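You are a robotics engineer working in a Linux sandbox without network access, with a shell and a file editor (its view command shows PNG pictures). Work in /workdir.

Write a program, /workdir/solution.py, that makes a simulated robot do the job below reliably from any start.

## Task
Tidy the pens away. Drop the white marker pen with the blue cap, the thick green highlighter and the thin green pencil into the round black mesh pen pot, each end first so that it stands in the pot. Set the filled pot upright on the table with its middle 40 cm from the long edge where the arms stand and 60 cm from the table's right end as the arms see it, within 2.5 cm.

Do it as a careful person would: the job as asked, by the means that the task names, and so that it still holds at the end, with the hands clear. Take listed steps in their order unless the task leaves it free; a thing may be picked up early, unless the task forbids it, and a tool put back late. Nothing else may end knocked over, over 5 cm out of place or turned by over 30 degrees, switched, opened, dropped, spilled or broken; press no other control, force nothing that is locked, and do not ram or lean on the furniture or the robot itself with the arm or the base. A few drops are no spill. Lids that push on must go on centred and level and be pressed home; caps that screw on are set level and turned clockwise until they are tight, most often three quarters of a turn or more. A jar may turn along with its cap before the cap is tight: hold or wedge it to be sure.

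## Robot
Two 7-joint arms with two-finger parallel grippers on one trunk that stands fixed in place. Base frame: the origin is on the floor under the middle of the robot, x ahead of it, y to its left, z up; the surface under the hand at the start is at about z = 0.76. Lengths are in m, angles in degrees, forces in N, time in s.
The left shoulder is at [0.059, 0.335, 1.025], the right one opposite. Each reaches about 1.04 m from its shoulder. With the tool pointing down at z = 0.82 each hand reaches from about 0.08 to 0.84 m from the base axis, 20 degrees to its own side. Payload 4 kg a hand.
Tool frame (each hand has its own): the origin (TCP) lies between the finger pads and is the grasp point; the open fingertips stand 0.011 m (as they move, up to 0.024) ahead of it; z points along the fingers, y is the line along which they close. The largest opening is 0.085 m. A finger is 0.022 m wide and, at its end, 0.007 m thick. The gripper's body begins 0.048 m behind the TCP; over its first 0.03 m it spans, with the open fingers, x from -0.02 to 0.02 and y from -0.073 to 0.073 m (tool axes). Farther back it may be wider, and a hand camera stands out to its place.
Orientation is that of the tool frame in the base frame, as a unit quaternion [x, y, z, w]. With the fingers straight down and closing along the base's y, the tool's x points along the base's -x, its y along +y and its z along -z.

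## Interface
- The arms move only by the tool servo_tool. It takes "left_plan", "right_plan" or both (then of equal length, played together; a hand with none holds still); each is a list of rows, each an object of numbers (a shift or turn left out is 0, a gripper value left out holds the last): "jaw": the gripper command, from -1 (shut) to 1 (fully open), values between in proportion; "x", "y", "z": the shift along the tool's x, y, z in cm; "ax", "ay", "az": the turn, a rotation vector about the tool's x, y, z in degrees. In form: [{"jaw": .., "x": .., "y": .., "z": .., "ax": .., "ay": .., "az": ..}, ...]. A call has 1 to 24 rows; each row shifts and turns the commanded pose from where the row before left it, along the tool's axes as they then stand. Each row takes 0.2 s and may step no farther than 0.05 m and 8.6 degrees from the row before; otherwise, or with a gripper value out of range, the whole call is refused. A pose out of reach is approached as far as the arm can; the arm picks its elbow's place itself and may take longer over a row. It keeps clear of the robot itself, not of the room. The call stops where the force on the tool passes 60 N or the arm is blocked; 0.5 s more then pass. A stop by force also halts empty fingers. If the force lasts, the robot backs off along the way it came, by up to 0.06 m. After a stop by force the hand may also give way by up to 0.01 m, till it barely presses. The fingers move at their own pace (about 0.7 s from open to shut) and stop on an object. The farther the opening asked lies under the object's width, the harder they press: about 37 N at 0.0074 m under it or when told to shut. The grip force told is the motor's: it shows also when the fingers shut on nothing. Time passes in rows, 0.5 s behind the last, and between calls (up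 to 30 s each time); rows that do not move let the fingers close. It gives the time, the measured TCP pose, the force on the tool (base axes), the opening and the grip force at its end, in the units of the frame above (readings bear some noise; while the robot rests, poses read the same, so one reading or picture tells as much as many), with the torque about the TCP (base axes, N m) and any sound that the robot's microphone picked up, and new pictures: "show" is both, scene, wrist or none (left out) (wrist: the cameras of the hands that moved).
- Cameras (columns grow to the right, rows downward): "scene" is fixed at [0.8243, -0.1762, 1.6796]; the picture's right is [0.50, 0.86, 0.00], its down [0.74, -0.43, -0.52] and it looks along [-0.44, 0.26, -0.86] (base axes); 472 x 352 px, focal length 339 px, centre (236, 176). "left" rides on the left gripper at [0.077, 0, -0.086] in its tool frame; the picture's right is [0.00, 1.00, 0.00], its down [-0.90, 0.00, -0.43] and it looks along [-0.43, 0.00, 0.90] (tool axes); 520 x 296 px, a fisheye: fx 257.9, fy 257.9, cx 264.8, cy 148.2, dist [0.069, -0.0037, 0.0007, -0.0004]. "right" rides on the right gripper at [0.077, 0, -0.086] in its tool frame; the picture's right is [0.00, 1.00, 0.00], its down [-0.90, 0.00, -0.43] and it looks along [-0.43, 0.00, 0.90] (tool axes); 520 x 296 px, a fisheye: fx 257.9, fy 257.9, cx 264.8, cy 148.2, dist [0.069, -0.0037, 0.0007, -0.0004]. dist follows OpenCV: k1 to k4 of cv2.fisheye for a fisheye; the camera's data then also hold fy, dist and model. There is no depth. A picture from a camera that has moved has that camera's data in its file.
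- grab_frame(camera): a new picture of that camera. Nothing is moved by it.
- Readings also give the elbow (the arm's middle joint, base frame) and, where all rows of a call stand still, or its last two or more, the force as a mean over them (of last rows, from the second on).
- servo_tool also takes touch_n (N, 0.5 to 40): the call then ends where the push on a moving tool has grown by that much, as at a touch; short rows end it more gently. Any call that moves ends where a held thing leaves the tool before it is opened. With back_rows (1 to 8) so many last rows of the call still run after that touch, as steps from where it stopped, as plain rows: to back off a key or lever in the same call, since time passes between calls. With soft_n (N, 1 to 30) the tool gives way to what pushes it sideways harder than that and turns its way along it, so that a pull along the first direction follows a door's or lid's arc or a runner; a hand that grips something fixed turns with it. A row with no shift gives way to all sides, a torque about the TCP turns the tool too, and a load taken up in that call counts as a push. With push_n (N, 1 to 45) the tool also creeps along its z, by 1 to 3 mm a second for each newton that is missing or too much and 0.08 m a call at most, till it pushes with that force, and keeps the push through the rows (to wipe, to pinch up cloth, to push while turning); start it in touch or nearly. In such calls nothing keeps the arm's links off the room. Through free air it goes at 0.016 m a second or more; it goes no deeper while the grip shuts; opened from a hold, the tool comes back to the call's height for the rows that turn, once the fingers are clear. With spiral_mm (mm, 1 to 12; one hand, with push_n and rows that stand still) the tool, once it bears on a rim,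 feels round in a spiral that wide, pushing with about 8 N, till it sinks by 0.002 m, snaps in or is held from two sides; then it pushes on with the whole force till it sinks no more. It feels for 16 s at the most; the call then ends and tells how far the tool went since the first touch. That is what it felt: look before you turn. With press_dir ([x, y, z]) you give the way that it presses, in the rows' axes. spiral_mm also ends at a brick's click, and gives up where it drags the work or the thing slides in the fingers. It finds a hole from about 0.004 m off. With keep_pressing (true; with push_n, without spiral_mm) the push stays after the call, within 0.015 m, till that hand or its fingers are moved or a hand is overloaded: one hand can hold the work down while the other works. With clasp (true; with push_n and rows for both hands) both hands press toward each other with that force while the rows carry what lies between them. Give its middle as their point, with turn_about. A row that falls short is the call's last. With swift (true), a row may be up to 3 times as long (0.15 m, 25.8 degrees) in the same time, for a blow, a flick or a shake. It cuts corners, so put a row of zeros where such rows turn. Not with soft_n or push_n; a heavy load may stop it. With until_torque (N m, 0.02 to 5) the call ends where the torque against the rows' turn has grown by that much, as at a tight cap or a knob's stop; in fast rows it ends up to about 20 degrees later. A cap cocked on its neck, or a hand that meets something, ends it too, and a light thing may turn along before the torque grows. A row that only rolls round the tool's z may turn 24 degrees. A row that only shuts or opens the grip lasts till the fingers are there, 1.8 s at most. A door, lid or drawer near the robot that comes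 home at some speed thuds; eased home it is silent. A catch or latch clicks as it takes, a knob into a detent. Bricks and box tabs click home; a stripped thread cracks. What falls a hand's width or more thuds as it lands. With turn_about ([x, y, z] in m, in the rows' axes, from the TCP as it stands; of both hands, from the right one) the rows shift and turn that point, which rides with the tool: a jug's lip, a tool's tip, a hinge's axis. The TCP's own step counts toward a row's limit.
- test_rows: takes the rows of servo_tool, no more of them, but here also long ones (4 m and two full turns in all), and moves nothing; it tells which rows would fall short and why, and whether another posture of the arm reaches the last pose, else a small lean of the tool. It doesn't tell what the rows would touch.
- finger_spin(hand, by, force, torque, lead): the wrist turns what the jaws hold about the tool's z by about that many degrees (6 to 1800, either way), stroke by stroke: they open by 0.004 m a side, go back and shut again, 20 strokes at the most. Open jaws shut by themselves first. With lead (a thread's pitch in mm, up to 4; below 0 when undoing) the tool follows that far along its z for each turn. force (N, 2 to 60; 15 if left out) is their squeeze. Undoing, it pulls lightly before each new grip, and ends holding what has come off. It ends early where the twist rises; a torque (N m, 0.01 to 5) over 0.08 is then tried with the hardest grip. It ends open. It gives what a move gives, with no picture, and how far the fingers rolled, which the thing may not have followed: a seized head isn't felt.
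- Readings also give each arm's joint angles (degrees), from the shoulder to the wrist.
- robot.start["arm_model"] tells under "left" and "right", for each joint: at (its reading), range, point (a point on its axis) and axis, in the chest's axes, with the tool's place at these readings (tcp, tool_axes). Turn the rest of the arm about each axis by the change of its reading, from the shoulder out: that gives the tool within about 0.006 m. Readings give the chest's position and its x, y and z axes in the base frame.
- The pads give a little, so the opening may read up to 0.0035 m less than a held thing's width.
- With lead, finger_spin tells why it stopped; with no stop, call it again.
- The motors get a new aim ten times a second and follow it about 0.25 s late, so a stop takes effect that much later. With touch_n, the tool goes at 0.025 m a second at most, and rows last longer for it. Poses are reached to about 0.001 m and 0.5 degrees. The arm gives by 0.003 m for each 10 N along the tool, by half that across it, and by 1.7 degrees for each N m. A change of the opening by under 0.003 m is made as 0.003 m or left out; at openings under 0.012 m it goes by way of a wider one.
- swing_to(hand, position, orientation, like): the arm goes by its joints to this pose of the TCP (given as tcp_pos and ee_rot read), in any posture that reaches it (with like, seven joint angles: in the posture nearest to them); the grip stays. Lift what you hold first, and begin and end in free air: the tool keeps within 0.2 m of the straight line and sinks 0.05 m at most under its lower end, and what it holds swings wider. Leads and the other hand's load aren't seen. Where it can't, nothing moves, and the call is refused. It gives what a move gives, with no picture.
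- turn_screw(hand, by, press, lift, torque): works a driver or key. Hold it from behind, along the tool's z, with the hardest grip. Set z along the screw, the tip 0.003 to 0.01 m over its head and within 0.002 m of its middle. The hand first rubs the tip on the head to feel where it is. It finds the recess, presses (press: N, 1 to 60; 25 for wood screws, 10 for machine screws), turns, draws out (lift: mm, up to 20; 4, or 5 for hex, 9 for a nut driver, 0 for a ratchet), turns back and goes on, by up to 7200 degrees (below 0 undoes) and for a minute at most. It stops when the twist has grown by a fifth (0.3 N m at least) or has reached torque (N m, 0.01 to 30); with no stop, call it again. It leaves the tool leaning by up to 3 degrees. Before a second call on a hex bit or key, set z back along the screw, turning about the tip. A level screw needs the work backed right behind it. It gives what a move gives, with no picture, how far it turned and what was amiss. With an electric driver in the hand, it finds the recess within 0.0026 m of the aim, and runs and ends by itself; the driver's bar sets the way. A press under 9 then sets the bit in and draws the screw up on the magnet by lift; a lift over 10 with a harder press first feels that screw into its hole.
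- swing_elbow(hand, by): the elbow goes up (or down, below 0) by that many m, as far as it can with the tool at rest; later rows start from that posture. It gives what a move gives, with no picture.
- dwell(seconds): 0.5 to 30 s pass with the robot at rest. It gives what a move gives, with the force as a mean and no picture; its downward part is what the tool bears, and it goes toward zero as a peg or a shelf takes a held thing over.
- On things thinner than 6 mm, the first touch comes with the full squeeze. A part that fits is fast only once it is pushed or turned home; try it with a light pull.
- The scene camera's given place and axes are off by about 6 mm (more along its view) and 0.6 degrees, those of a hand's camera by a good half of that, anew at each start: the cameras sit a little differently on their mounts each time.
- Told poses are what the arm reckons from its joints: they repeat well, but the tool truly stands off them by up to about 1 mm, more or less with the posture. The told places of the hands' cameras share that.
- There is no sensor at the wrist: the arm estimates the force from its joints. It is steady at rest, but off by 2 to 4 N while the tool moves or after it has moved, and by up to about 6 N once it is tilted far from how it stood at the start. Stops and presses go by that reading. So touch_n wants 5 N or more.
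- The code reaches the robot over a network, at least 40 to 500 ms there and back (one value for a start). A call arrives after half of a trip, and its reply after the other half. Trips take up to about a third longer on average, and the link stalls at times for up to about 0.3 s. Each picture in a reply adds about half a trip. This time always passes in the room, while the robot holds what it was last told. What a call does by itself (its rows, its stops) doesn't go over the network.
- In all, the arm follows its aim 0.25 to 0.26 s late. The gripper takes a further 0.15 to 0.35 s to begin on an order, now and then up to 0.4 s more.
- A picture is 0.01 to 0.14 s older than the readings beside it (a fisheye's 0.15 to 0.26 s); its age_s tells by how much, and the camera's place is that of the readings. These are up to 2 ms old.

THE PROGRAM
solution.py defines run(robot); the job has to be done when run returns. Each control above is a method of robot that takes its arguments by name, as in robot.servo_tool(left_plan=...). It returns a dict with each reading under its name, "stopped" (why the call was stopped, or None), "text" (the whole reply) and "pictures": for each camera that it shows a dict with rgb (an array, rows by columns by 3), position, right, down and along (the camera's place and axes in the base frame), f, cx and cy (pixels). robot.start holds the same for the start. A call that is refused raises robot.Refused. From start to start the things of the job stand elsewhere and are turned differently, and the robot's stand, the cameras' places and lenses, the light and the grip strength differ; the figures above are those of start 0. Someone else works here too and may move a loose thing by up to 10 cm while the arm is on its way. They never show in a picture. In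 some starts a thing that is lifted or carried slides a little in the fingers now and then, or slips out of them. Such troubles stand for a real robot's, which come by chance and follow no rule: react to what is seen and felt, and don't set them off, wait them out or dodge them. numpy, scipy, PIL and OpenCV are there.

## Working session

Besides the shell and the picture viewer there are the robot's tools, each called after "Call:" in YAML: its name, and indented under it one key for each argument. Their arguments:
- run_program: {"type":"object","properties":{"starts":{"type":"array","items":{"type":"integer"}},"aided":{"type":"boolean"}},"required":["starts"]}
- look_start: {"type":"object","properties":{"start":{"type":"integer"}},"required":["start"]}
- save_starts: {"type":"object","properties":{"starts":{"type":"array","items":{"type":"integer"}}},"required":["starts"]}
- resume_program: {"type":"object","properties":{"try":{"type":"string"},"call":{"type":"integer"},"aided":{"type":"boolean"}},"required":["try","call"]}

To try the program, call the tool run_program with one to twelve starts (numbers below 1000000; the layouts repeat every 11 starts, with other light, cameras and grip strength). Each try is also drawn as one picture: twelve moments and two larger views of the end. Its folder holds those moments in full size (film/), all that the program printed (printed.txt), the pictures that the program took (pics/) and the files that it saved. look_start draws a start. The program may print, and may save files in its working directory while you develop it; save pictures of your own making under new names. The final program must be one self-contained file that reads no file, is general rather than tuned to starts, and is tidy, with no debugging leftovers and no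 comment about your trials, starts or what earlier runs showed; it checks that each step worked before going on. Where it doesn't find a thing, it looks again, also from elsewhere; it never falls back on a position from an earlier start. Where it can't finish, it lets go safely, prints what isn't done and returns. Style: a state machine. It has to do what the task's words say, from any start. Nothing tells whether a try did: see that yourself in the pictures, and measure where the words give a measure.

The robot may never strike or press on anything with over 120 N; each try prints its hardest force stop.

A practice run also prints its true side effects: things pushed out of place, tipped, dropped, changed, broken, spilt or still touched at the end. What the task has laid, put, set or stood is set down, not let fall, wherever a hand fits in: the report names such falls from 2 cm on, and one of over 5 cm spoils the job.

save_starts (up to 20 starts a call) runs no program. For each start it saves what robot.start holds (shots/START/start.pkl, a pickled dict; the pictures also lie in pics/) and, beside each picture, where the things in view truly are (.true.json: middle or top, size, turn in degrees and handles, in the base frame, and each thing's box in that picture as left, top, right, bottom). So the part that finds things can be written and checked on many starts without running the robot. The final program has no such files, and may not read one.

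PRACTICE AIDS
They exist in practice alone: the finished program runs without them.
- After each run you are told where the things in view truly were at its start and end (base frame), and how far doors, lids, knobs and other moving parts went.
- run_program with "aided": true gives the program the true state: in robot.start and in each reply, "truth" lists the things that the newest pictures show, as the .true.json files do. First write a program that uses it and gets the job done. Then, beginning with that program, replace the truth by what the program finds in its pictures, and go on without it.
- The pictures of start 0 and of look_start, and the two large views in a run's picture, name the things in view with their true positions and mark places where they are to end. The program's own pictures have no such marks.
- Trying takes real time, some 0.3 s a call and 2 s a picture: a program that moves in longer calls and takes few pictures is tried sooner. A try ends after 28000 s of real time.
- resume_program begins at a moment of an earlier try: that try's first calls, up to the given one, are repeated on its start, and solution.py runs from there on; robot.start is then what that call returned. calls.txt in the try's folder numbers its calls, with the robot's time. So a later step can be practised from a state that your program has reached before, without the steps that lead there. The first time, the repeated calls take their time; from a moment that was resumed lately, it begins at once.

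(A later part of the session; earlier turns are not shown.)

```bash
cd /workdir && cat dev/p4_plan.py
```

```text
# ---------------------------------------------------------------- the room, and ways through it

HOME = np.radians([-25, 8, 0, 88, 0, 84, 90])
CLUTTER_HEIGHT = 0.055
MAP_STEP = 0.005


class Room:
    """What is known to be on the table."""

    def __init__(self):
        self.pot = None
        self.goal = None
        self.loose = {}
        self.potted = {}
        self.snags = []  # where descents into the pot were stopped, from its centre
        self.variety = 0.0  # how much chance goes into choices, so that a new attempt differs from a failed one
        self.grid = table_grid(SEARCH_X, SEARCH_Y, MAP_STEP)
        self.on_table = np.ones(self.grid.shape[:2], bool)
        self.cluttered = np.zeros(self.grid.shape[:2], bool)
        self.clutter_distance = np.ones(self.grid.shape[:2])

    @property
    def pens(self):
        return [*self.loose.values(), *self.potted.values()]

    def set_table(self, near_edge, right_end):
        """Takes the two edges as (point, outward normal) and works out the pot's goal."""
        normals = np.array([near_edge[1][:2], right_end[1][:2]])
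        offsets = np.array([point @ normal for point, normal in (near_edge, right_end)])
        self.goal = at_height(np.linalg.solve(normals, offsets - [GOAL_FROM_EDGE, GOAL_FROM_END]), TABLE_Z)
        self.on_table = (self.grid[..., :2] @ normals.T < offsets - 0.008).all(-1)

    def move_pot(self, centre):
        """Notes the pot's new place, with the pens in it; tells how far it moved."""
        shift = centre - (centre if self.pot is None else self.pot)
        for sighting in self.potted.values():
            sighting.middle = sighting.middle + shift
        self.pot = centre
        return norm(shift)

    def map_clutter(self, views):
        """Notes where the views show neither bare wood nor flat paper, leaving out the pot and the pens."""
        balls = [sighting.balls + [0, 0, 0, 0.004] for sighting in self.pens]
        balls.append([[*self.pot[:2], z, POT_RADIUS + 0.008] for z in np.linspace(TABLE_Z, RIM_Z, 6)])
        balls = np.vstack(balls)
        behind = balls[:, :3], balls[:, 3]
        bare, seen = False, False
        for view in views:
            wood = np.where(norm(self.grid - view.place) < 0.6, view.sample("wood", self.grid, behind), np.nan)
            white = (view.sample("paint", self.grid)[..., WHITE] > 0.5).astype(np.uint8)
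            paper = cv2.dilate(cv2.erode(white, np.ones((9, 9))), np.ones((13, 13))) > 0
            bare, seen = bare | (wood > 0.4) | paper, seen | np.isfinite(wood)
        self.cluttered = np.where(seen, ~bare, self.cluttered) & self.on_table
        solid = cv2.morphologyEx(self.cluttered.astype(np.uint8), cv2.MORPH_OPEN, np.ones((2, 2), np.uint8))
        self.clutter_distance = MAP_STEP * cv2.distanceTransform(1 - solid, cv2.DIST_L2, 5)

    def clutter_gap(self, centres, radii):
        """Free space between balls and the other things on the table."""
        cell = np.rint((centres[..., :2] - self.grid[0, 0, :2]) / MAP_STEP).astype(int)
        cell = np.clip(cell, 0, np.array(self.cluttered.shape) - 1)
        above = np.maximum(0, centres[..., 2] - TABLE_Z - CLUTTER_HEIGHT)
        return np.hypot(self.clutter_distance[cell[..., 0], cell[..., 1]], above) - radii

    def pot_gap(self, centres, radii):
        if self.pot is None:
            return np.ones(centres.shape[:-1])
        beside = norm(centres[..., :2] - self.pot[:2]) - (POT_RADIUS + POT_INNER) / 2
        return np.hypot(beside, np.maximum(0, centres[..., 2] - RIM_Z)) - radii - (POT_RADIUS - POT_INNER) / 2

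    def pens_gap(self, centres, radii, but=None):
        gap = np.ones(centres.shape[:-1])
        for sighting in self.pens:
            if sighting.pen != but:
                gap = np.minimum(gap, segment_distance(centres, *sighting.ends) - radii - sighting.pen.radius)
        return gap

    def snag_cost(self, points, reach):
        return sum(4.0 * (norm((points - self.pot - snag)[..., :2]) < reach) for snag in self.snags)

    def travel_gap(self, centres, radii):
        above = centres[..., 2] - radii - TABLE_Z - CLUTTER_HEIGHT
        return np.minimum(above, np.minimum(self.pot_gap(centres, radii), self.pens_gap(centres, radii)))


def blend(waypoints, counts):
    """Poses along straight legs between waypoints, so many for each leg."""
    legs = [waypoints[:, k, None] + np.arange(1, count + 1)[:, None] / count * np.diff(waypoints[:, k:k + 2], axis=1)
            for k, count in enumerate(counts)]
    return np.concatenate(legs, 1)


def frame_gap(centres, radii):
    """Free space between balls and the robot's fixed parts: the pole and the two shoulders."""
    posts = [([0, 0, 0.7], [0, 0, 2.0], 0.04)] + [([0.06, y, 0.7], [0.06, y, 1.03], 0.06) for y in (-0.33, 0.33)]
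    gaps = [segment_distance(centres, np.array(low), np.array(high)) - radius for low, high, radius in posts]
    return np.min(gaps, 0) - radii


def strain(arm, poses):
    """A quick measure of how awkward poses are for the arm with its elbow up; infinite out of reach."""
    shoulder, elbow, wrist = arm.points[[1, 3, 5]]
    upper, fore = norm(elbow - shoulder), norm(wrist - elbow)
    fingers = axes_of(poses)[..., 2]
    span = poses[..., :3] - norm(arm.tcp - wrist) * fingers - shoulder
    reach, out = norm(span), unit(span)
    sag = np.arccos(np.clip((reach ** 2 + fore ** 2 - upper ** 2) / (2 * reach * fore), -1, 1))[..., None]
    forearm = np.cos(sag) * out - np.sin(sag) * unit(UP - out[..., 2:] * out)
    bend = np.degrees(np.arccos(np.clip((forearm * fingers).sum(-1), -1, 1)))
    cost = ramp(reach, 0.64, 0.73) + ramp(-reach, -0.38, -0.27) + ramp(bend, 90, 120) + ramp(-bend, -35, -10)
    return np.where((reach > upper + fore - 0.004) | (reach < 0.26) | (bend > 128), np.inf, cost)


@dataclass
class Way:
    """A planned motion: travel through free air, then the rest of the chosen course."""
    hand: str
    index: int
    travel: np.ndarray
    course: np.ndarray
    joints: np.ndarray
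    cost: float


def plan_way(body, room, hand, courses, costs, cargo=None, joints=None, batches=10):
    """The cheapest course that the arm can travel to and then follow, or None.

    Courses are rows of poses. The hand and its cargo (balls in the tool frame) keep off the room on the
    way to a course's first pose; the whole arm keeps off the robot throughout.
    """
    arm = body.arms[hand]
    start = body.pose(hand) if joints is None else make_pose(*arm.forward(joints)[:2])
    joints = body.joints(hand) if joints is None else joints
    balls = hand_balls(body.opening(hand))
    balls = balls if cargo is None else np.vstack([balls, cargo])
    other_centres, other_radii = body.balls(OTHER[hand])
    costs = costs + strain(arm, courses).max(1) + RANDOM.uniform(0, room.variety, len(costs))
    order = np.argsort(costs)[:np.isfinite(costs).sum()]
    needed = min(0.008, room.travel_gap(place_balls(balls, start[:3], axes_of(start)), balls[:, 3]).min() - 0.002)
    for batch in range(batches):
        picked, order = order[:24 * (batch + 1):batch + 1], order[24 * (batch + 1):]
        if not len(picked):
            break
        index, long_way, rise = combinations(picked, [0, 1], [0.0, 0.10])
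        course = courses[index]
        yaws = np.unwrap(np.column_stack([np.full(len(course), start[5]), course[..., 5]]), axis=1)
        course[..., 5] = yaws[:, 1:] - (2 * np.pi * long_way * np.sign(yaws[:, 1] - start[5]))[:, None]
        vias = [shifted(start + share * (course[:, 0] - start), rise[:, None] * UP) for share in (0.15, 0.85)]
        waypoints = np.concatenate([np.stack([np.broadcast_to(start, vias[0].shape), *vias], 1), course], 1)
        poses = blend(waypoints, [4, 14, 4] + [5] * (course.shape[1] - 1))
        postures, miss = arm.track(joints, poses)
        centres = place_balls(balls, poses[..., :3], axes_of(poses))
        links = arm.link_centres(postures)
        room_gap = room.travel_gap(centres[:, :22], balls[:, 3]).min((1, 2))
        own_gap = np.minimum(frame_gap(centres, balls[:, 3]).min((1, 2)),
                             frame_gap(links[:, :, 2:], Arm.LINK_RADIUS).min((1, 2)))
        for points, radii in ((centres[:, :, ::2], balls[::2, 3]), (links, np.full(7, Arm.LINK_RADIUS))):
            apart = norm(points[..., None, :] - other_centres[::2]) - radii[:, None] - other_radii[::2]
            own_gap = np.minimum(own_gap, apart.min((1, 2, 3)) - 0.015)
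        slack = arm.slack(postures).min(1)
        fine = ((miss < 0.003) & (slack > min(0.05, arm.slack(joints) - 0.01)) & (room_gap > needed) & (own_gap > 0.01)
                & (links[:, :, 3:, 2].min((1, 2)) > TABLE_Z + 0.19))
        total = (costs[index] + 0.06 * np.abs(np.diff(postures, axis=1)).sum((1, 2)) + 2 * rise
                 + ramp(-slack, -0.35, 0) + ramp(-own_gap, -0.05, 0) + 0.5 * ramp(-room_gap, -0.025, 0))
        if fine.any():
            best = np.flatnonzero(fine)[total[fine].argmin()]
            return Way(hand, index[best], waypoints[best, 1:4], course[best], postures[best, -1], total[best])
    return None


def viewpoints(target, distance):
    """Poses whose camera has the target in the part of its picture that the fingers leave free."""
    azimuth, elevation, roll = combinations(circle(20), np.radians([35, 50]), circle(30))
    sight = facing(azimuth, np.pi / 2 - elevation)
    axes = sight @ turn(roll[:, None] * UP) @ turn([0, CAMERA_PITCH - np.radians(8), 0])
    places = target - distance * sight[..., 2]
    poses = make_pose(places - apply(axes, CAMERA_AT), axes)
    upright = norm(poses[:, 3:5]) < np.radians(65)
    return poses[upright], places[upright]


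# ---------------------------------------------------------------- grasps and placings

HOLD_FROM_FOOT = {"marker": 0.114, "highlighter": 0.108, "pencil": 0.114}
POT_GRIP_DEPTH = 0.022


def pen_opening(pen):
    return 2 * pen.radius + 0.016


def pen_grasps(room, sighting):
    """Grasps of a lying pen with the fingers slanted toward the end that goes in first, their costs, and that end."""
    pen = sighting.pen
    end, slant, short = combinations([-1, 1], np.radians([40, 32, 22, 10]), [0.0, 0.015])
    footward = end[:, None] * sighting.axis
    hold = sighting.middle + footward * (pen.length / 2 - HOLD_FROM_FOOT[pen.name] + short[:, None])
    axes = facing(np.arctan2(-footward[:, 1], -footward[:, 0]), -slant)
    lowest_corner = hold - max(pen.radius - 0.001, 0.005) * UP  # the fingers graze the table for a thin pen
    poses = make_pose(lowest_corner - apply(axes, [-HALF_PAD, 0, FINGERTIP]), axes)
    balls = hand_balls(pen_opening(pen))
    centres = place_balls(balls, poses[:, None, :3] + np.outer([0, 0.02, 0.04, 0.07], UP), axes[:, None])
    pot_gap = room.pot_gap(centres, balls[:, 3]).min((1, 2))
    pens_gap = room.pens_gap(centres, balls[:, 3], but=pen).min((1, 2))
    clutter = room.clutter_gap(centres[:, 0], balls[:, 3])
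    costs = (1.5 * np.abs(slant - np.radians(36)) + 40 * short + 2 * ramp(-pot_gap, -0.02, 0)
             + 3 * ramp(-pens_gap, -0.008, 0.008) + 3 * ramp(-clutter[:, :FINGER_BALLS].min(1), -0.008, 0.008)
             + 2 * ramp(-clutter[:, FINGER_BALLS:].min(1), -0.01, 0.03))
    return poses, np.where(pot_gap > 0.002, costs, np.inf), end


def lane_gap(room, pen, foot, mouth):
    """Free space round a pen that is lowered along the line from mouth to foot."""
    wall = POT_INNER - pen.radius - np.maximum(norm(foot[..., :2] - room.pot[:2]), norm(mouth[..., :2] - room.pot[:2]))
    line = foot[..., None, :] + np.linspace(0.05, 2, 30)[:, None] * (mouth - foot)[..., None, :]
    return np.minimum(wall, room.pens_gap(line, pen.radius).min(-1))


def foot_in_hand(held):
    """The end of a held pen that stands out from the fingers, and the direction to it, in the tool frame."""
    footward = held.axis * np.sign((held.middle - PAD_MIDDLE) @ held.axis)
    return held.middle + footward * held.pen.length / 2, footward


def foot_of(held, pose):
    return pose[:3] + axes_of(pose) @ foot_in_hand(held)[0]


def pen_placings(room, held):
    """Courses (over the pens, over the mouth, down in the pot) that stand a held pen in the pot, and their costs."""
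    pen = held.pen
    snug = POT_INNER - pen.radius - 0.007
    side, foot_in, mouth_in = combinations(circle(15), [0, 0.005, 0.012, 0.02, 0.03], [-0.003, 0, 0.006, 0.014])
    foot = at_height(room.pot + (snug - foot_in[:, None]) * level(side), FLOOR_Z)
    mouth = at_height(room.pot + (snug - mouth_in[:, None]) * level(side), RIM_Z)
    gap = lane_gap(room, pen, foot, mouth)
    lane_costs = (3 * ramp(-gap, -0.006, 0.003) - 60 * np.minimum(gap, 0) + 60 * foot_in + 60 * np.abs(mouth_in)
                  + (mouth_in > foot_in) + room.snag_cost(mouth, 0.012))
    if room.potted:  # keep the pens together, so that one side of the rim stays free for the fingers
        crowd = np.mean([sighting.middle for sighting in room.potted.values()], 0) - room.pot
        lane_costs += 1.2 * np.abs(wrapped(side - np.arctan2(crowd[1], crowd[0])))
    lane, heading, drop = combinations(np.argsort(lane_costs)[:48], circle(15), [0.002, 0.009, 0.018])
    rising = unit(mouth - foot)[lane]
    tip, footward = foot_in_hand(held)

    def triad(first, second):
        third = unit(np.cross(first, second))
        return np.stack([first, np.cross(third, first), third], -1)

    axes = triad(-rising, level(heading)) @ triad(footward, np.cross(footward, [0, -1, 0])).T
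    low = make_pose(foot[lane] + drop[:, None] * rising - apply(axes, tip), axes)
    top = max([RIM_Z] + [sighting.ends[:, 2].max() for sighting in room.potted.values()])
    hover, high = (shifted(low, (z - FLOOR_Z - drop[:, None]) * rising / rising[:, 2:])
                   for z in (top + 0.035, RIM_Z + 0.018))
    balls = hand_balls(2 * pen.radius + 0.008)
    centres = place_balls(balls, low[:, None, :3] + np.array([0, 0.02, 0.04])[:, None] * rising[:, None], axes[:, None])
    hand_gap = np.minimum(room.pot_gap(centres, balls[:, 3]), room.pens_gap(centres, balls[:, 3])).min((1, 2))
    lowest = (centres[:, 0, :, 2] - balls[:, 3]).min(1) - TABLE_Z
    costs = (lane_costs[lane] + 30 * drop + norm(low[:, 3:5]) + 2 * ramp(-hand_gap, -0.008, 0.002)
             + ramp(-lowest, -0.08, -0.05))
    return np.stack([hover, high, low], 1), np.where((hand_gap > 0) & (lowest > 0.04), costs, np.inf)


def rim_grasps(room):
    """Pinches of the pot's wall from above, clear of the pens in it, with their openings and costs."""
    side, flip, slant, opening = combinations(circle(10), [-1, 1], np.radians([-30, -15, 0, 15, 30]), [0.018, 0.014])
    axes = facing(side + flip * np.pi / 2, slant)
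    pinch = at_height(room.pot + (POT_RADIUS - 0.0025) * level(side), RIM_Z - POT_GRIP_DEPTH / 2)
    poses = make_pose(pinch - (FINGERTIP - POT_GRIP_DEPTH / 2) * axes[..., 2], axes)
    gap = np.zeros(len(poses))
    for width in np.unique(opening):
        between_pads = [(0, 0, z, 0.016) for z in (0.015, -0.005, -0.025)]
        balls, these = np.vstack([hand_balls(width), between_pads]), opening == width
        centres = place_balls(balls, poses[these, None, :3] + np.outer(np.arange(0, 0.1, 0.012), UP), axes[these, None])
        gap[these] = room.pens_gap(centres, balls[:, 3]).min((1, 2))
    costs = 1.5 * np.abs(slant) + 0.5 * (opening < 0.015) + 3 * ramp(-gap, -0.010, 0) - 300 * np.minimum(gap, 0)
    return poses, opening, costs + room.snag_cost(pinch, 0.022)


def ground_gap(room, centres):
    """Free space round the pot if it stood at these places."""
    gap = room.clutter_gap(centres, POT_RADIUS)
    for sighting in room.loose.values():
        gap = np.minimum(gap, segment_distance(centres, *sighting.ends) - POT_RADIUS - sighting.pen.radius)
    return gap


def pot_route(room, target):
    """Places for the lifted pot's base on the way to the target, clear of other things; low if there is a free way."""
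    bends = np.vstack([(room.pot + target) / 2, table_grid((0.3, 0.8), (-0.45, 0.35), 0.02).reshape(-1, 3)])
    share = np.linspace(0, 1, 25)[:, None]
    line = np.concatenate([end + share * (bends[:, None] - end) for end in (room.pot, target)], 1)
    gaps = ground_gap(room, line)
    from_ends = np.minimum(norm(line - room.pot), norm(line - target))
    free = (gaps >= np.minimum(0.02, min(gaps[0, 0], gaps[0, 25]) - 0.004 + 0.2 * from_ends)).all(1)
    lengths = np.where(free, norm(bends - room.pot) + norm(bends - target), np.inf)
    bend = bends[0] if free[0] or not free.any() else bends[lengths.argmin()]
    lift = (0.012 if free.any() else 0.042) * UP
    return np.vstack([np.linspace(room.pot, bend, 4)[:-1], np.linspace(bend, target, 4)]) + lift


def pot_courses(room, grasps, spins, target):
    """The poses that carry the pot along its route by each grasp, turning it on its axis by that grasp's spin."""
    route = pot_route(room, target)
    spun = turn((spins[:, None] * np.linspace(0, 1, len(route)))[..., None] * UP)
    poses = make_pose(route + apply(spun, grasps[:, None, :3] - room.pot), spun @ axes_of(grasps)[:, None])
    poses[..., 5] = np.unwrap(np.column_stack([grasps[:, 5], poses[..., 5]]))[:, 1:]
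    return poses


def parking_spot(room):
    """A free place for the pot in the middle of the arms' reach, away from the loose pens."""
    spots = table_grid((0.40, 0.62), (-0.2, 0.2), 0.02).reshape(-1, 3)
    from_pens = np.min([segment_distance(spots, *sighting.ends) for sighting in room.loose.values()], 0)
    merit = np.minimum(from_pens, 0.18) + 3 * np.minimum(ground_gap(room, spots), 0.03) - 0.2 * norm(spots - room.pot)
    return spots[np.where(np.minimum(norm(spots - room.pot), norm(spots - room.goal)) > 0.06, merit, -np.inf).argmax()]
```

```bash
cd /workdir && cat dev/p5_job.py
```

```text
# ---------------------------------------------------------------- the job

# Camera place, yaw and look-ahead (degrees) of the pictures that cover the table.
SURVEY = {"right": (((0.38, -0.60, 1.16), -90, 12), ((0.50, -0.22, 1.16), -90, 0),
                    ((0.62, -0.12, 1.12), -170, 5), ((0.36, -0.10, 1.12), -25, 15)),
          "left": (((0.45, 0.36, 1.16), 90, 0), ((0.52, 0.10, 1.16), 90, 0),
                   ((0.62, 0.10, 1.12), 170, 5), ((0.36, 0.14, 1.12), 25, 15))}
SURVEY_SHIFTS = np.array([[0, 0, 0], [0.05, -0.04, 0.03], [-0.02, 0.05, 0.05]])
SWING_Z = TABLE_Z + 0.32
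OVER_PEN, OVER_POT = 0.16, 0.12
GOAL_TOLERANCE = 0.012
MAX_VISITS = 12  # to one state, with the same number of pens in the pot


def in_hand(sighting, pose):
    """A lying pen as the fingers will hold it, in the tool frame."""
    axes = axes_of(pose) * [1, 0, 1]
    return Sighting(sighting.pen, (sighting.middle - pose[:3]) @ axes, unit(sighting.axis @ axes))


class Job:
    """The state machine. Each state is a method that returns the next state, or None at the end."""

    def __init__(self, robot):
        self.robot, self.body, self.room = robot, Body(robot), Room()
        self.mounts = dict.fromkeys(HANDS, np.zeros(6))
        self.survey_shifts = cycle(SURVEY_SHIFTS)
        self.worker = HANDS[0]
        self.way = None  # the worker's planned course
        self.pen = None  # the pen in work
        self.held = None  # that pen in the tool frame, while it is held
        self.lifted_from = None  # the worker's pose when it took what it holds
        self.setbacks = 0  # since it took that
        self.pot_held = False
        self.pot_target = None
        self.pot_opening = None
        self.pot_spin = None

    def run(self):
        state, visits = self.survey, Counter()
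        while state:
            stage = state.__name__, len(self.room.potted)
            visits[stage] += 1
            self.room.variety = min(1.5, 0.3 * (visits[stage] - 1))
            if visits[stage] > MAX_VISITS:
                state = self.give_up
            dbg(self, state.__name__)
            try:
                state = state()
            except (Halted, self.robot.Refused) as trouble:
                print(f"{state.__name__}: {trouble}")
                state = None if state == self.give_up else self.recover

    # ------------------------------------------------------------ moves and looks that the states share

    def rise(self, hand, height, step=0.03):
        pose = self.body.pose(hand)
        if pose[2] < height:
            self.body.send(hand, self.body.rows(hand, shifted(pose, (height - pose[2]) * UP), step))

    def open_hand(self, hand):
        if self.body.opening(hand) < MAX_OPENING - 0.005:
            self.body.grip(hand, MAX_OPENING)

    def go_home(self, *hands):
        for hand in hands:
            if np.abs(self.body.joints(hand) - HOME).max() > 0.1:
                self.rise(hand, SWING_Z)
                self.body.swing(hand, HOME)
            self.open_hand(hand)

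    def travel(self, hand, courses, costs, cargo=None):
        """Brings the hand to the start of the best course that it can follow."""
        way = plan_way(self.body, self.room, hand, courses, costs, cargo)
        if way is None:
            raise Halted(f"no way found for the {hand} hand")
        self.body.follow(hand, way.travel, 0.04 if cargo is None else 0.025)
        return way

    def look(self, hand):
        picture = self.robot.grab_frame(camera=hand)["pictures"][hand]
        robot_balls = [np.concatenate(parts) for parts in zip(*map(self.body.balls, HANDS))]
        return View(picture, hand, robot_balls, self.mounts[hand])

    def watch(self, hand, target, distance, earlier):
        """A picture of the target from a free viewpoint, crosswise to the earlier views."""
        self.open_hand(hand)
        poses, places = viewpoints(target, distance)
        centres, radii = self.body.balls(OTHER[hand])
        clear = (segment_distance(centres, places[:, None], target) - radii).min(1)
        costs = 3 * ramp(-clear, -0.06, -0.01) + norm(poses[:, 3:5])
        for view in earlier:
            costs += 3 * (unit((target - places)[:, :2]) @ unit((target - view.place)[:2])) ** 4
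        self.travel(hand, poses[:, None], costs)
        return self.look(hand)

    def update_pot(self, views, anywhere=False):
        """Finds the pot anew and tells how far it moved. A faint match does if it lies where the pot was."""
        centre, score = find_pot(views, None if anywhere else self.room.pot)
        dbg(self, "pot", centre, score)
        expected = self.room.pot is not None and norm(centre - self.room.pot) < 0.006
        if score < (POT_FAINT if expected else POT_SEEN):
            raise Halted("the pot is not in sight")
        return self.room.move_pot(centre)

    def pot_seen_elsewhere(self, view):
        centre, score = find_pot([view], self.room.pot)
        dbg(self, "glance", round(score, 2), round(1000 * norm(centre - self.room.pot), 1))
        return score > POT_CLEAR and norm(centre - self.room.pot) > 0.015

    def study_pot(self, hands, pens):
        """Finds the pot and how these pens stand in it, the hands looking in turn; returns the pens not seen."""
        room, views = self.room, []
        for hand in hands:
            views.append(self.watch(hand, room.pot + 0.09 * UP, 0.28, views))
            self.update_pot(views)
            if len(views) > 2:
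                room.potted = {}
                for pen in pens:
                    sighting = find_standing(views, pen, room.pot, room.potted.values())
                    dbg(self, "standing", sighting)
                    if sighting.score > STANDING_SEEN[pen.main_band[2]]:
                        room.potted[pen] = sighting
                if len(room.potted) == len(pens):
                    break
        return [pen for pen in pens if pen not in room.potted]

    def holds_pen(self):
        return self.held is not None and -0.005 < self.body.opening(self.worker) - 2 * self.pen.radius < 0.004

    def update_held(self, views):
        """Finds anew how the pen sits in the fingers."""
        pose = self.body.pose(self.worker)
        held = find_held(views, self.held, pose, same_colour(self.pen, self.room.pens))
        dbg(self, "held", held.placed(pose))
        if held.score < HELD_SEEN or not self.holds_pen():
            raise Halted(f"the {self.pen.name} is not seen in the fingers")
        self.held = held

    def descend_to_rim(self, from_pot, height):
        """Feels its way down to so high above a grasp that is given from the pot's centre."""
        pose = shifted(from_pot, self.room.pot + height * UP)
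        self.body.feel_to(self.worker, pose, 0.005)
        if self.body.pose(self.worker)[2] > pose[2] + POT_GRIP_DEPTH / 2:
            self.room.snags.append(from_pot[:3] + axes_of(pose) @ PAD_MIDDLE)
            raise Halted("something is in the way at the pot's rim")

    def lower_onto_table(self):
        """Lowers what the worker holds to the height that it was lifted from, by touch."""
        pose = self.body.pose(self.worker)
        self.body.feel_to(self.worker, shifted(pose, (self.lifted_from[2] - 0.002 - pose[2]) * UP), 0.002)
        dbg(self, "set", round(1000 * (self.body.pose(self.worker)[2] - self.lifted_from[2]), 1), self.body.now[f"{self.worker}_contact_force"])

    def let_go(self):
        """Opens the worker's fingers a little and lifts them straight up."""
        self.body.grip(self.worker, self.pot_opening if self.pot_held else self.body.opening(self.worker) + 0.012)
        self.held, self.pot_held = None, False
        self.rise(self.worker, RIM_Z + OVER_POT, 0.012)

    # ------------------------------------------------------------ states: finding everything

    def survey(self):
        """Looks over the whole table, from other places each time."""
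        room, views, shift = self.room, [], next(self.survey_shifts)
        self.go_home(self.worker, OTHER[self.worker])
        for hand in HANDS:
            for place, yaw, look in SURVEY[hand]:
                poses = camera_pose(place + shift, np.radians(yaw + np.array([0, -20, 20])), np.radians([look] * 3))
                self.travel(hand, poses[:, None], np.array([0.0, 2.0, 2.0]))
                views.append(self.look(hand))
            self.go_home(hand)
        if room.goal is None:
            self.mounts = calibrate_mounts(views)
            edges = (find_table_edge(views, np.array([0.42, -0.15, TABLE_Z]), np.pi, 0.9),
                     find_table_edge(views, np.array([0.50, -0.50, TABLE_Z]), -np.pi / 2, 0.4))
            if None in edges:
                raise Halted("the table's edges are not in sight")
            room.set_table(*edges)
            dbg(self, "goal", np.round(room.goal[:2], 3))
        self.update_pot(views, anywhere=True)
        room.loose = find_loose(views, room.potted)
        for sighting in room.loose.values(): dbg(self, "lying", sighting)
        room.potted = {pen: sighting for pen, sighting in room.potted.items() if pen not in room.loose}
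        room.map_clutter(views)
        return self.choose_step if len(room.loose) == len(PENS) else self.inspect_pot

    def inspect_pot(self):
        """Checks where the pot is, and that it holds every pen that isn't on the table."""
        pens = [pen for pen in PENS if pen not in self.room.loose]
        unseen = self.study_pot([OTHER[self.worker], self.worker] * 3, pens)
        for pen in unseen:
            print(f"The {pen.name} is not seen in the pot.")
        return self.survey if unseen else self.choose_step

    def choose_step(self):
        self.go_home(self.worker, OTHER[self.worker])
        self.pen = next((pen for pen in PENS if pen in self.room.loose), None)
        self.pot_target = self.room.goal
        if self.pen:
            return self.reach_for_pen
        if norm(self.room.pot - self.room.goal) > GOAL_TOLERANCE:
            return self.reach_for_pot
        print("Done: the three pens stand in the pot, and the pot is on its spot.")
        return None

    # ------------------------------------------------------------ states: one pen

    def reach_for_pen(self):
        """Picks the hand and the end that serve both the grasp and the placing, and goes over the pen."""
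        body, room, sighting = self.body, self.room, self.room.loose[self.pen]
        grasps, costs, ends = pen_grasps(room, sighting)
        courses = np.stack([shifted(grasps, OVER_PEN * UP), grasps, shifted(grasps, OVER_PEN * UP)], 1)
        options = []
        for hand in HANDS:
            for end in (-1, 1):
                way = plan_way(body, room, hand, courses, np.where(ends == end, costs, np.inf))
                if way:
                    held = in_hand(sighting, grasps[way.index])
                    onward = plan_way(body, room, hand, *pen_placings(room, held), held.balls, way.joints, batches=4)
                    options += [(way.cost + onward.cost, way)] if onward else []
        dbg(self, "options", " ".join("%s%d:%.1f" % (way.hand[0], way.index, cost) for cost, way in options))
        if not options:
            print(f"No room to take the {self.pen.name} and stand it in the pot; moving the pot first.")
            self.pot_target = parking_spot(room)
            return self.reach_for_pot
        self.way = min(options, key=lambda option: option[0])[1]
        self.worker = self.way.hand
        body.follow(self.worker, self.way.travel)
        return self.grasp_pen

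    def grasp_pen(self):
        """Comes down in stages, looking again at each, and shuts the fingers on the pen."""
        body, room, hand, pen = self.body, self.room, self.worker, self.pen
        grasp, first = self.way.course[1], room.loose[pen]
        for height in (0.07, 0.02, 0.02):
            view = self.look(hand)
            sighting = find_lying([view], pen, same_colour(pen, room.pens), first.middle[2], np.arcsin(first.axis[2]))
            dbg(self, "lying", sighting)
            if sighting.score < min(LYING_SEEN, 0.75 * first.score):
                raise Halted(f"the {pen.name} is no longer where it was")
            room.loose[pen] = sighting
            if self.pot_seen_elsewhere(view):
                raise Halted("the pot has moved")
            planned, grasp = grasp, body.near(hand, pen_grasps(room, sighting)[0][self.way.index])
            if norm(grasp[:3] - planned[:3]) > 0.012 or abs(wrapped(grasp[5] - planned[5])) > 0.12:
                print(f"The {pen.name} has moved.")
                return self.choose_step
            if body.opening(hand) > pen_opening(pen) + 0.005:
                body.grip(hand, pen_opening(pen))
            body.move(hand, shifted(grasp, height * UP), 0.02)
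        body.feel_to(hand, grasp, 0.003)
        dbg(self, "down", np.round(1000 * (body.pose(hand) - grasp)[:3], 1))
        if body.pose(hand)[2] > grasp[2] + 0.7 * pen.radius:
            raise Halted(f"something is in the way at the {pen.name}")
        body.grip(hand, 0.0)
        dbg(self, "grip", body.opening(hand), body.now[f"{hand}_contact_force"])
        self.lifted_from, self.setbacks = body.pose(hand), 0
        self.held = in_hand(room.loose.pop(pen), self.lifted_from)
        if not self.holds_pen():
            raise Halted(f"the fingers missed the {pen.name}")
        body.move(hand, shifted(self.lifted_from, OVER_PEN * UP), 0.015)
        return self.carry_pen

    def carry_pen(self):
        """Turns the pen upright on the way and hangs it over the pot."""
        self.go_home(OTHER[self.worker])
        self.travel(self.worker, *pen_placings(self.room, self.held), self.held.balls)
        return self.aim_pen

    def aim_pen(self):
        """Measures the held pen and the pot with both cameras, and lines the pen up with a free lane."""
        room, hand = self.room, self.worker
        own = self.look(hand)
        views = [own, self.watch(OTHER[hand], room.pot + 0.14 * UP, 0.32, [own])]
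        self.update_held(views)
        if self.update_pot(views) > 0.008:
            print("The pot has moved.")
            if room.potted and self.study_pot([OTHER[hand]] * 4, list(room.potted)):
                raise Halted("a pen is no longer seen in the pot")
            return self.carry_pen
        self.way = self.travel(hand, *pen_placings(room, self.held), self.held.balls)
        return self.insert_pen

    def insert_pen(self):
        """Checks the aim at the pot's mouth, lowers the pen by touch and lets it go."""
        body, room, hand = self.body, self.room, self.worker
        hover, high, low = self.way.course
        aim = foot_of(self.held, high) - room.pot
        body.move(hand, high, 0.015)
        views = [self.look(hand), self.look(OTHER[hand])]
        self.update_held(views)
        self.update_pot(views)
        slip = foot_of(self.held, high) - room.pot - aim
        dbg(self, "slip", np.round(1000 * slip, 1))
        if norm(slip[:2]) > 0.005 or abs(slip[2]) > 0.008:
            body.move(hand, hover, 0.015)
            return self.aim_pen
        body.feel_to(hand, low, 0.005, touches=1)
        dbg(self, "inserted", np.round(1000 * (body.pose(hand) - body.near(hand, low))[:3], 1))
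        if body.pose(hand)[2] > low[2] + 0.02 or self.pot_seen_elsewhere(self.look(OTHER[hand])):
            print(f"The {self.pen.name} did not get down into the pot.")
            room.snags.append(aim)
            body.follow(hand, [body.near(hand, high), body.near(hand, hover)], 0.010)
            return self.aim_pen
        body.grip(hand, 2 * self.pen.radius + 0.010)
        pose = body.pose(hand)
        room.potted[self.pen], room.snags, self.held = self.held.placed(pose), [], None
        away = shifted(pose, -0.06 * axes_of(pose)[:, 2])
        body.follow(hand, [away, shifted(away, 0.09 * UP)], 0.015)
        return self.inspect_pot

    # ------------------------------------------------------------ states: the pot

    def reach_for_pot(self):
        body, room = self.body, self.room
        grasps, openings, costs = rim_grasps(room)
        index, spins = combinations(np.argsort(costs)[:240], np.radians([0, -50, 50, -100, 100]))
        grasps, openings, costs = grasps[index, None], openings[index], costs[index] + 0.4 * np.abs(spins)
        carry = pot_courses(room, grasps[:, 0], spins, self.pot_target)
        courses = np.concatenate([shifted(grasps, OVER_POT * UP), grasps, carry,
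                                  shifted(carry[:, -1:], OVER_POT * UP)], 1)
        ways = [way for way in (plan_way(body, room, hand, courses, costs) for hand in HANDS) if way]
        if not ways:
            raise Halted("no grasp found for the pot")
        self.way = min(ways, key=lambda way: way.cost)
        dbg(self, "rim", self.way.hand, round(np.degrees(spins[self.way.index])), round(costs[self.way.index], 2), round(costs.min(), 2), round(self.way.cost, 2))
        self.worker, self.pot_opening, self.pot_spin = self.way.hand, openings[self.way.index], spins[self.way.index]
        body.follow(self.worker, self.way.travel)
        return self.grasp_pot

    def grasp_pot(self):
        """Comes down on the rim, checks the aim with the other hand's camera, and pinches the wall."""
        body, room, hand = self.body, self.room, self.worker
        from_pot = shifted(self.way.course[1], -room.pot)
        if self.update_pot([self.look(hand)]) > 0.006:
            print("The pot has moved.")
            return self.inspect_pot
        body.grip(hand, self.pot_opening)
        self.descend_to_rim(from_pot, POT_GRIP_DEPTH + 0.015)
        aside = self.watch(OTHER[hand], room.pot + 0.05 * UP, 0.32, [])
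        if self.update_pot([aside, self.look(hand)]) > 0.006:
            raise Halted("the pot has moved")
        self.descend_to_rim(from_pot, 0.0)
        body.grip(hand, 0.0)
        dbg(self, "grip", body.opening(hand), body.now[f"{hand}_contact_force"])
        self.pot_held, self.lifted_from = True, body.pose(hand)
        if not 0.001 < body.opening(hand) < 0.012:
            raise Halted("the fingers missed the pot's wall")
        return self.carry_pot

    def carry_pot(self):
        """Carries the pot low over the table and sets it down."""
        self.go_home(OTHER[self.worker])
        course = pot_courses(self.room, self.lifted_from[None], np.array([self.pot_spin]), self.pot_target)[0]
        self.body.follow(self.worker, course, 0.010)
        self.lower_onto_table()
        self.room.move_pot(self.pot_target)
        self.room.snags = []
        self.let_go()
        return self.inspect_pot

    # ------------------------------------------------------------ states: trouble

    def recover(self):
        """After a stop, a miss or a slip: tries on once with a pen that is still held, else frees the hand."""
        self.setbacks += 1
        if self.holds_pen() and self.setbacks == 1:
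            self.rise(self.worker, RIM_Z + 0.19)
            return self.carry_pen
        self.free_hand()
        return self.survey

    def free_hand(self):
        """Sets the pot down where it is, or lays the pen back where it was, and lifts the hand clear."""
        hand = self.worker
        if self.holds_pen() and self.setbacks < 4:
            self.rise(hand, RIM_Z + 0.19)
            self.go_home(OTHER[hand])
            course = np.array([[shifted(self.lifted_from, OVER_PEN * UP), self.lifted_from]])
            self.travel(hand, course, np.zeros(1), self.held.balls)
            self.body.feel_to(hand, self.lifted_from, 0.005)
        elif self.holds_pen() or self.pot_held:
            self.lower_onto_table()
        self.let_go()

    def give_up(self):
        room = self.room
        print("Giving up: too many attempts without progress.")
        for pen in PENS:
            if pen not in room.potted:
                print(f"Not done: the {pen.name} was not seen standing in the pot.")
        if room.goal is None or room.pot is None or norm(room.pot - room.goal) > GOAL_TOLERANCE:
            print("Not done: the pot is not on its spot.")
        self.free_hand()
        self.go_home(self.worker, OTHER[self.worker])


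def run(robot):
    Job(robot).run()
```

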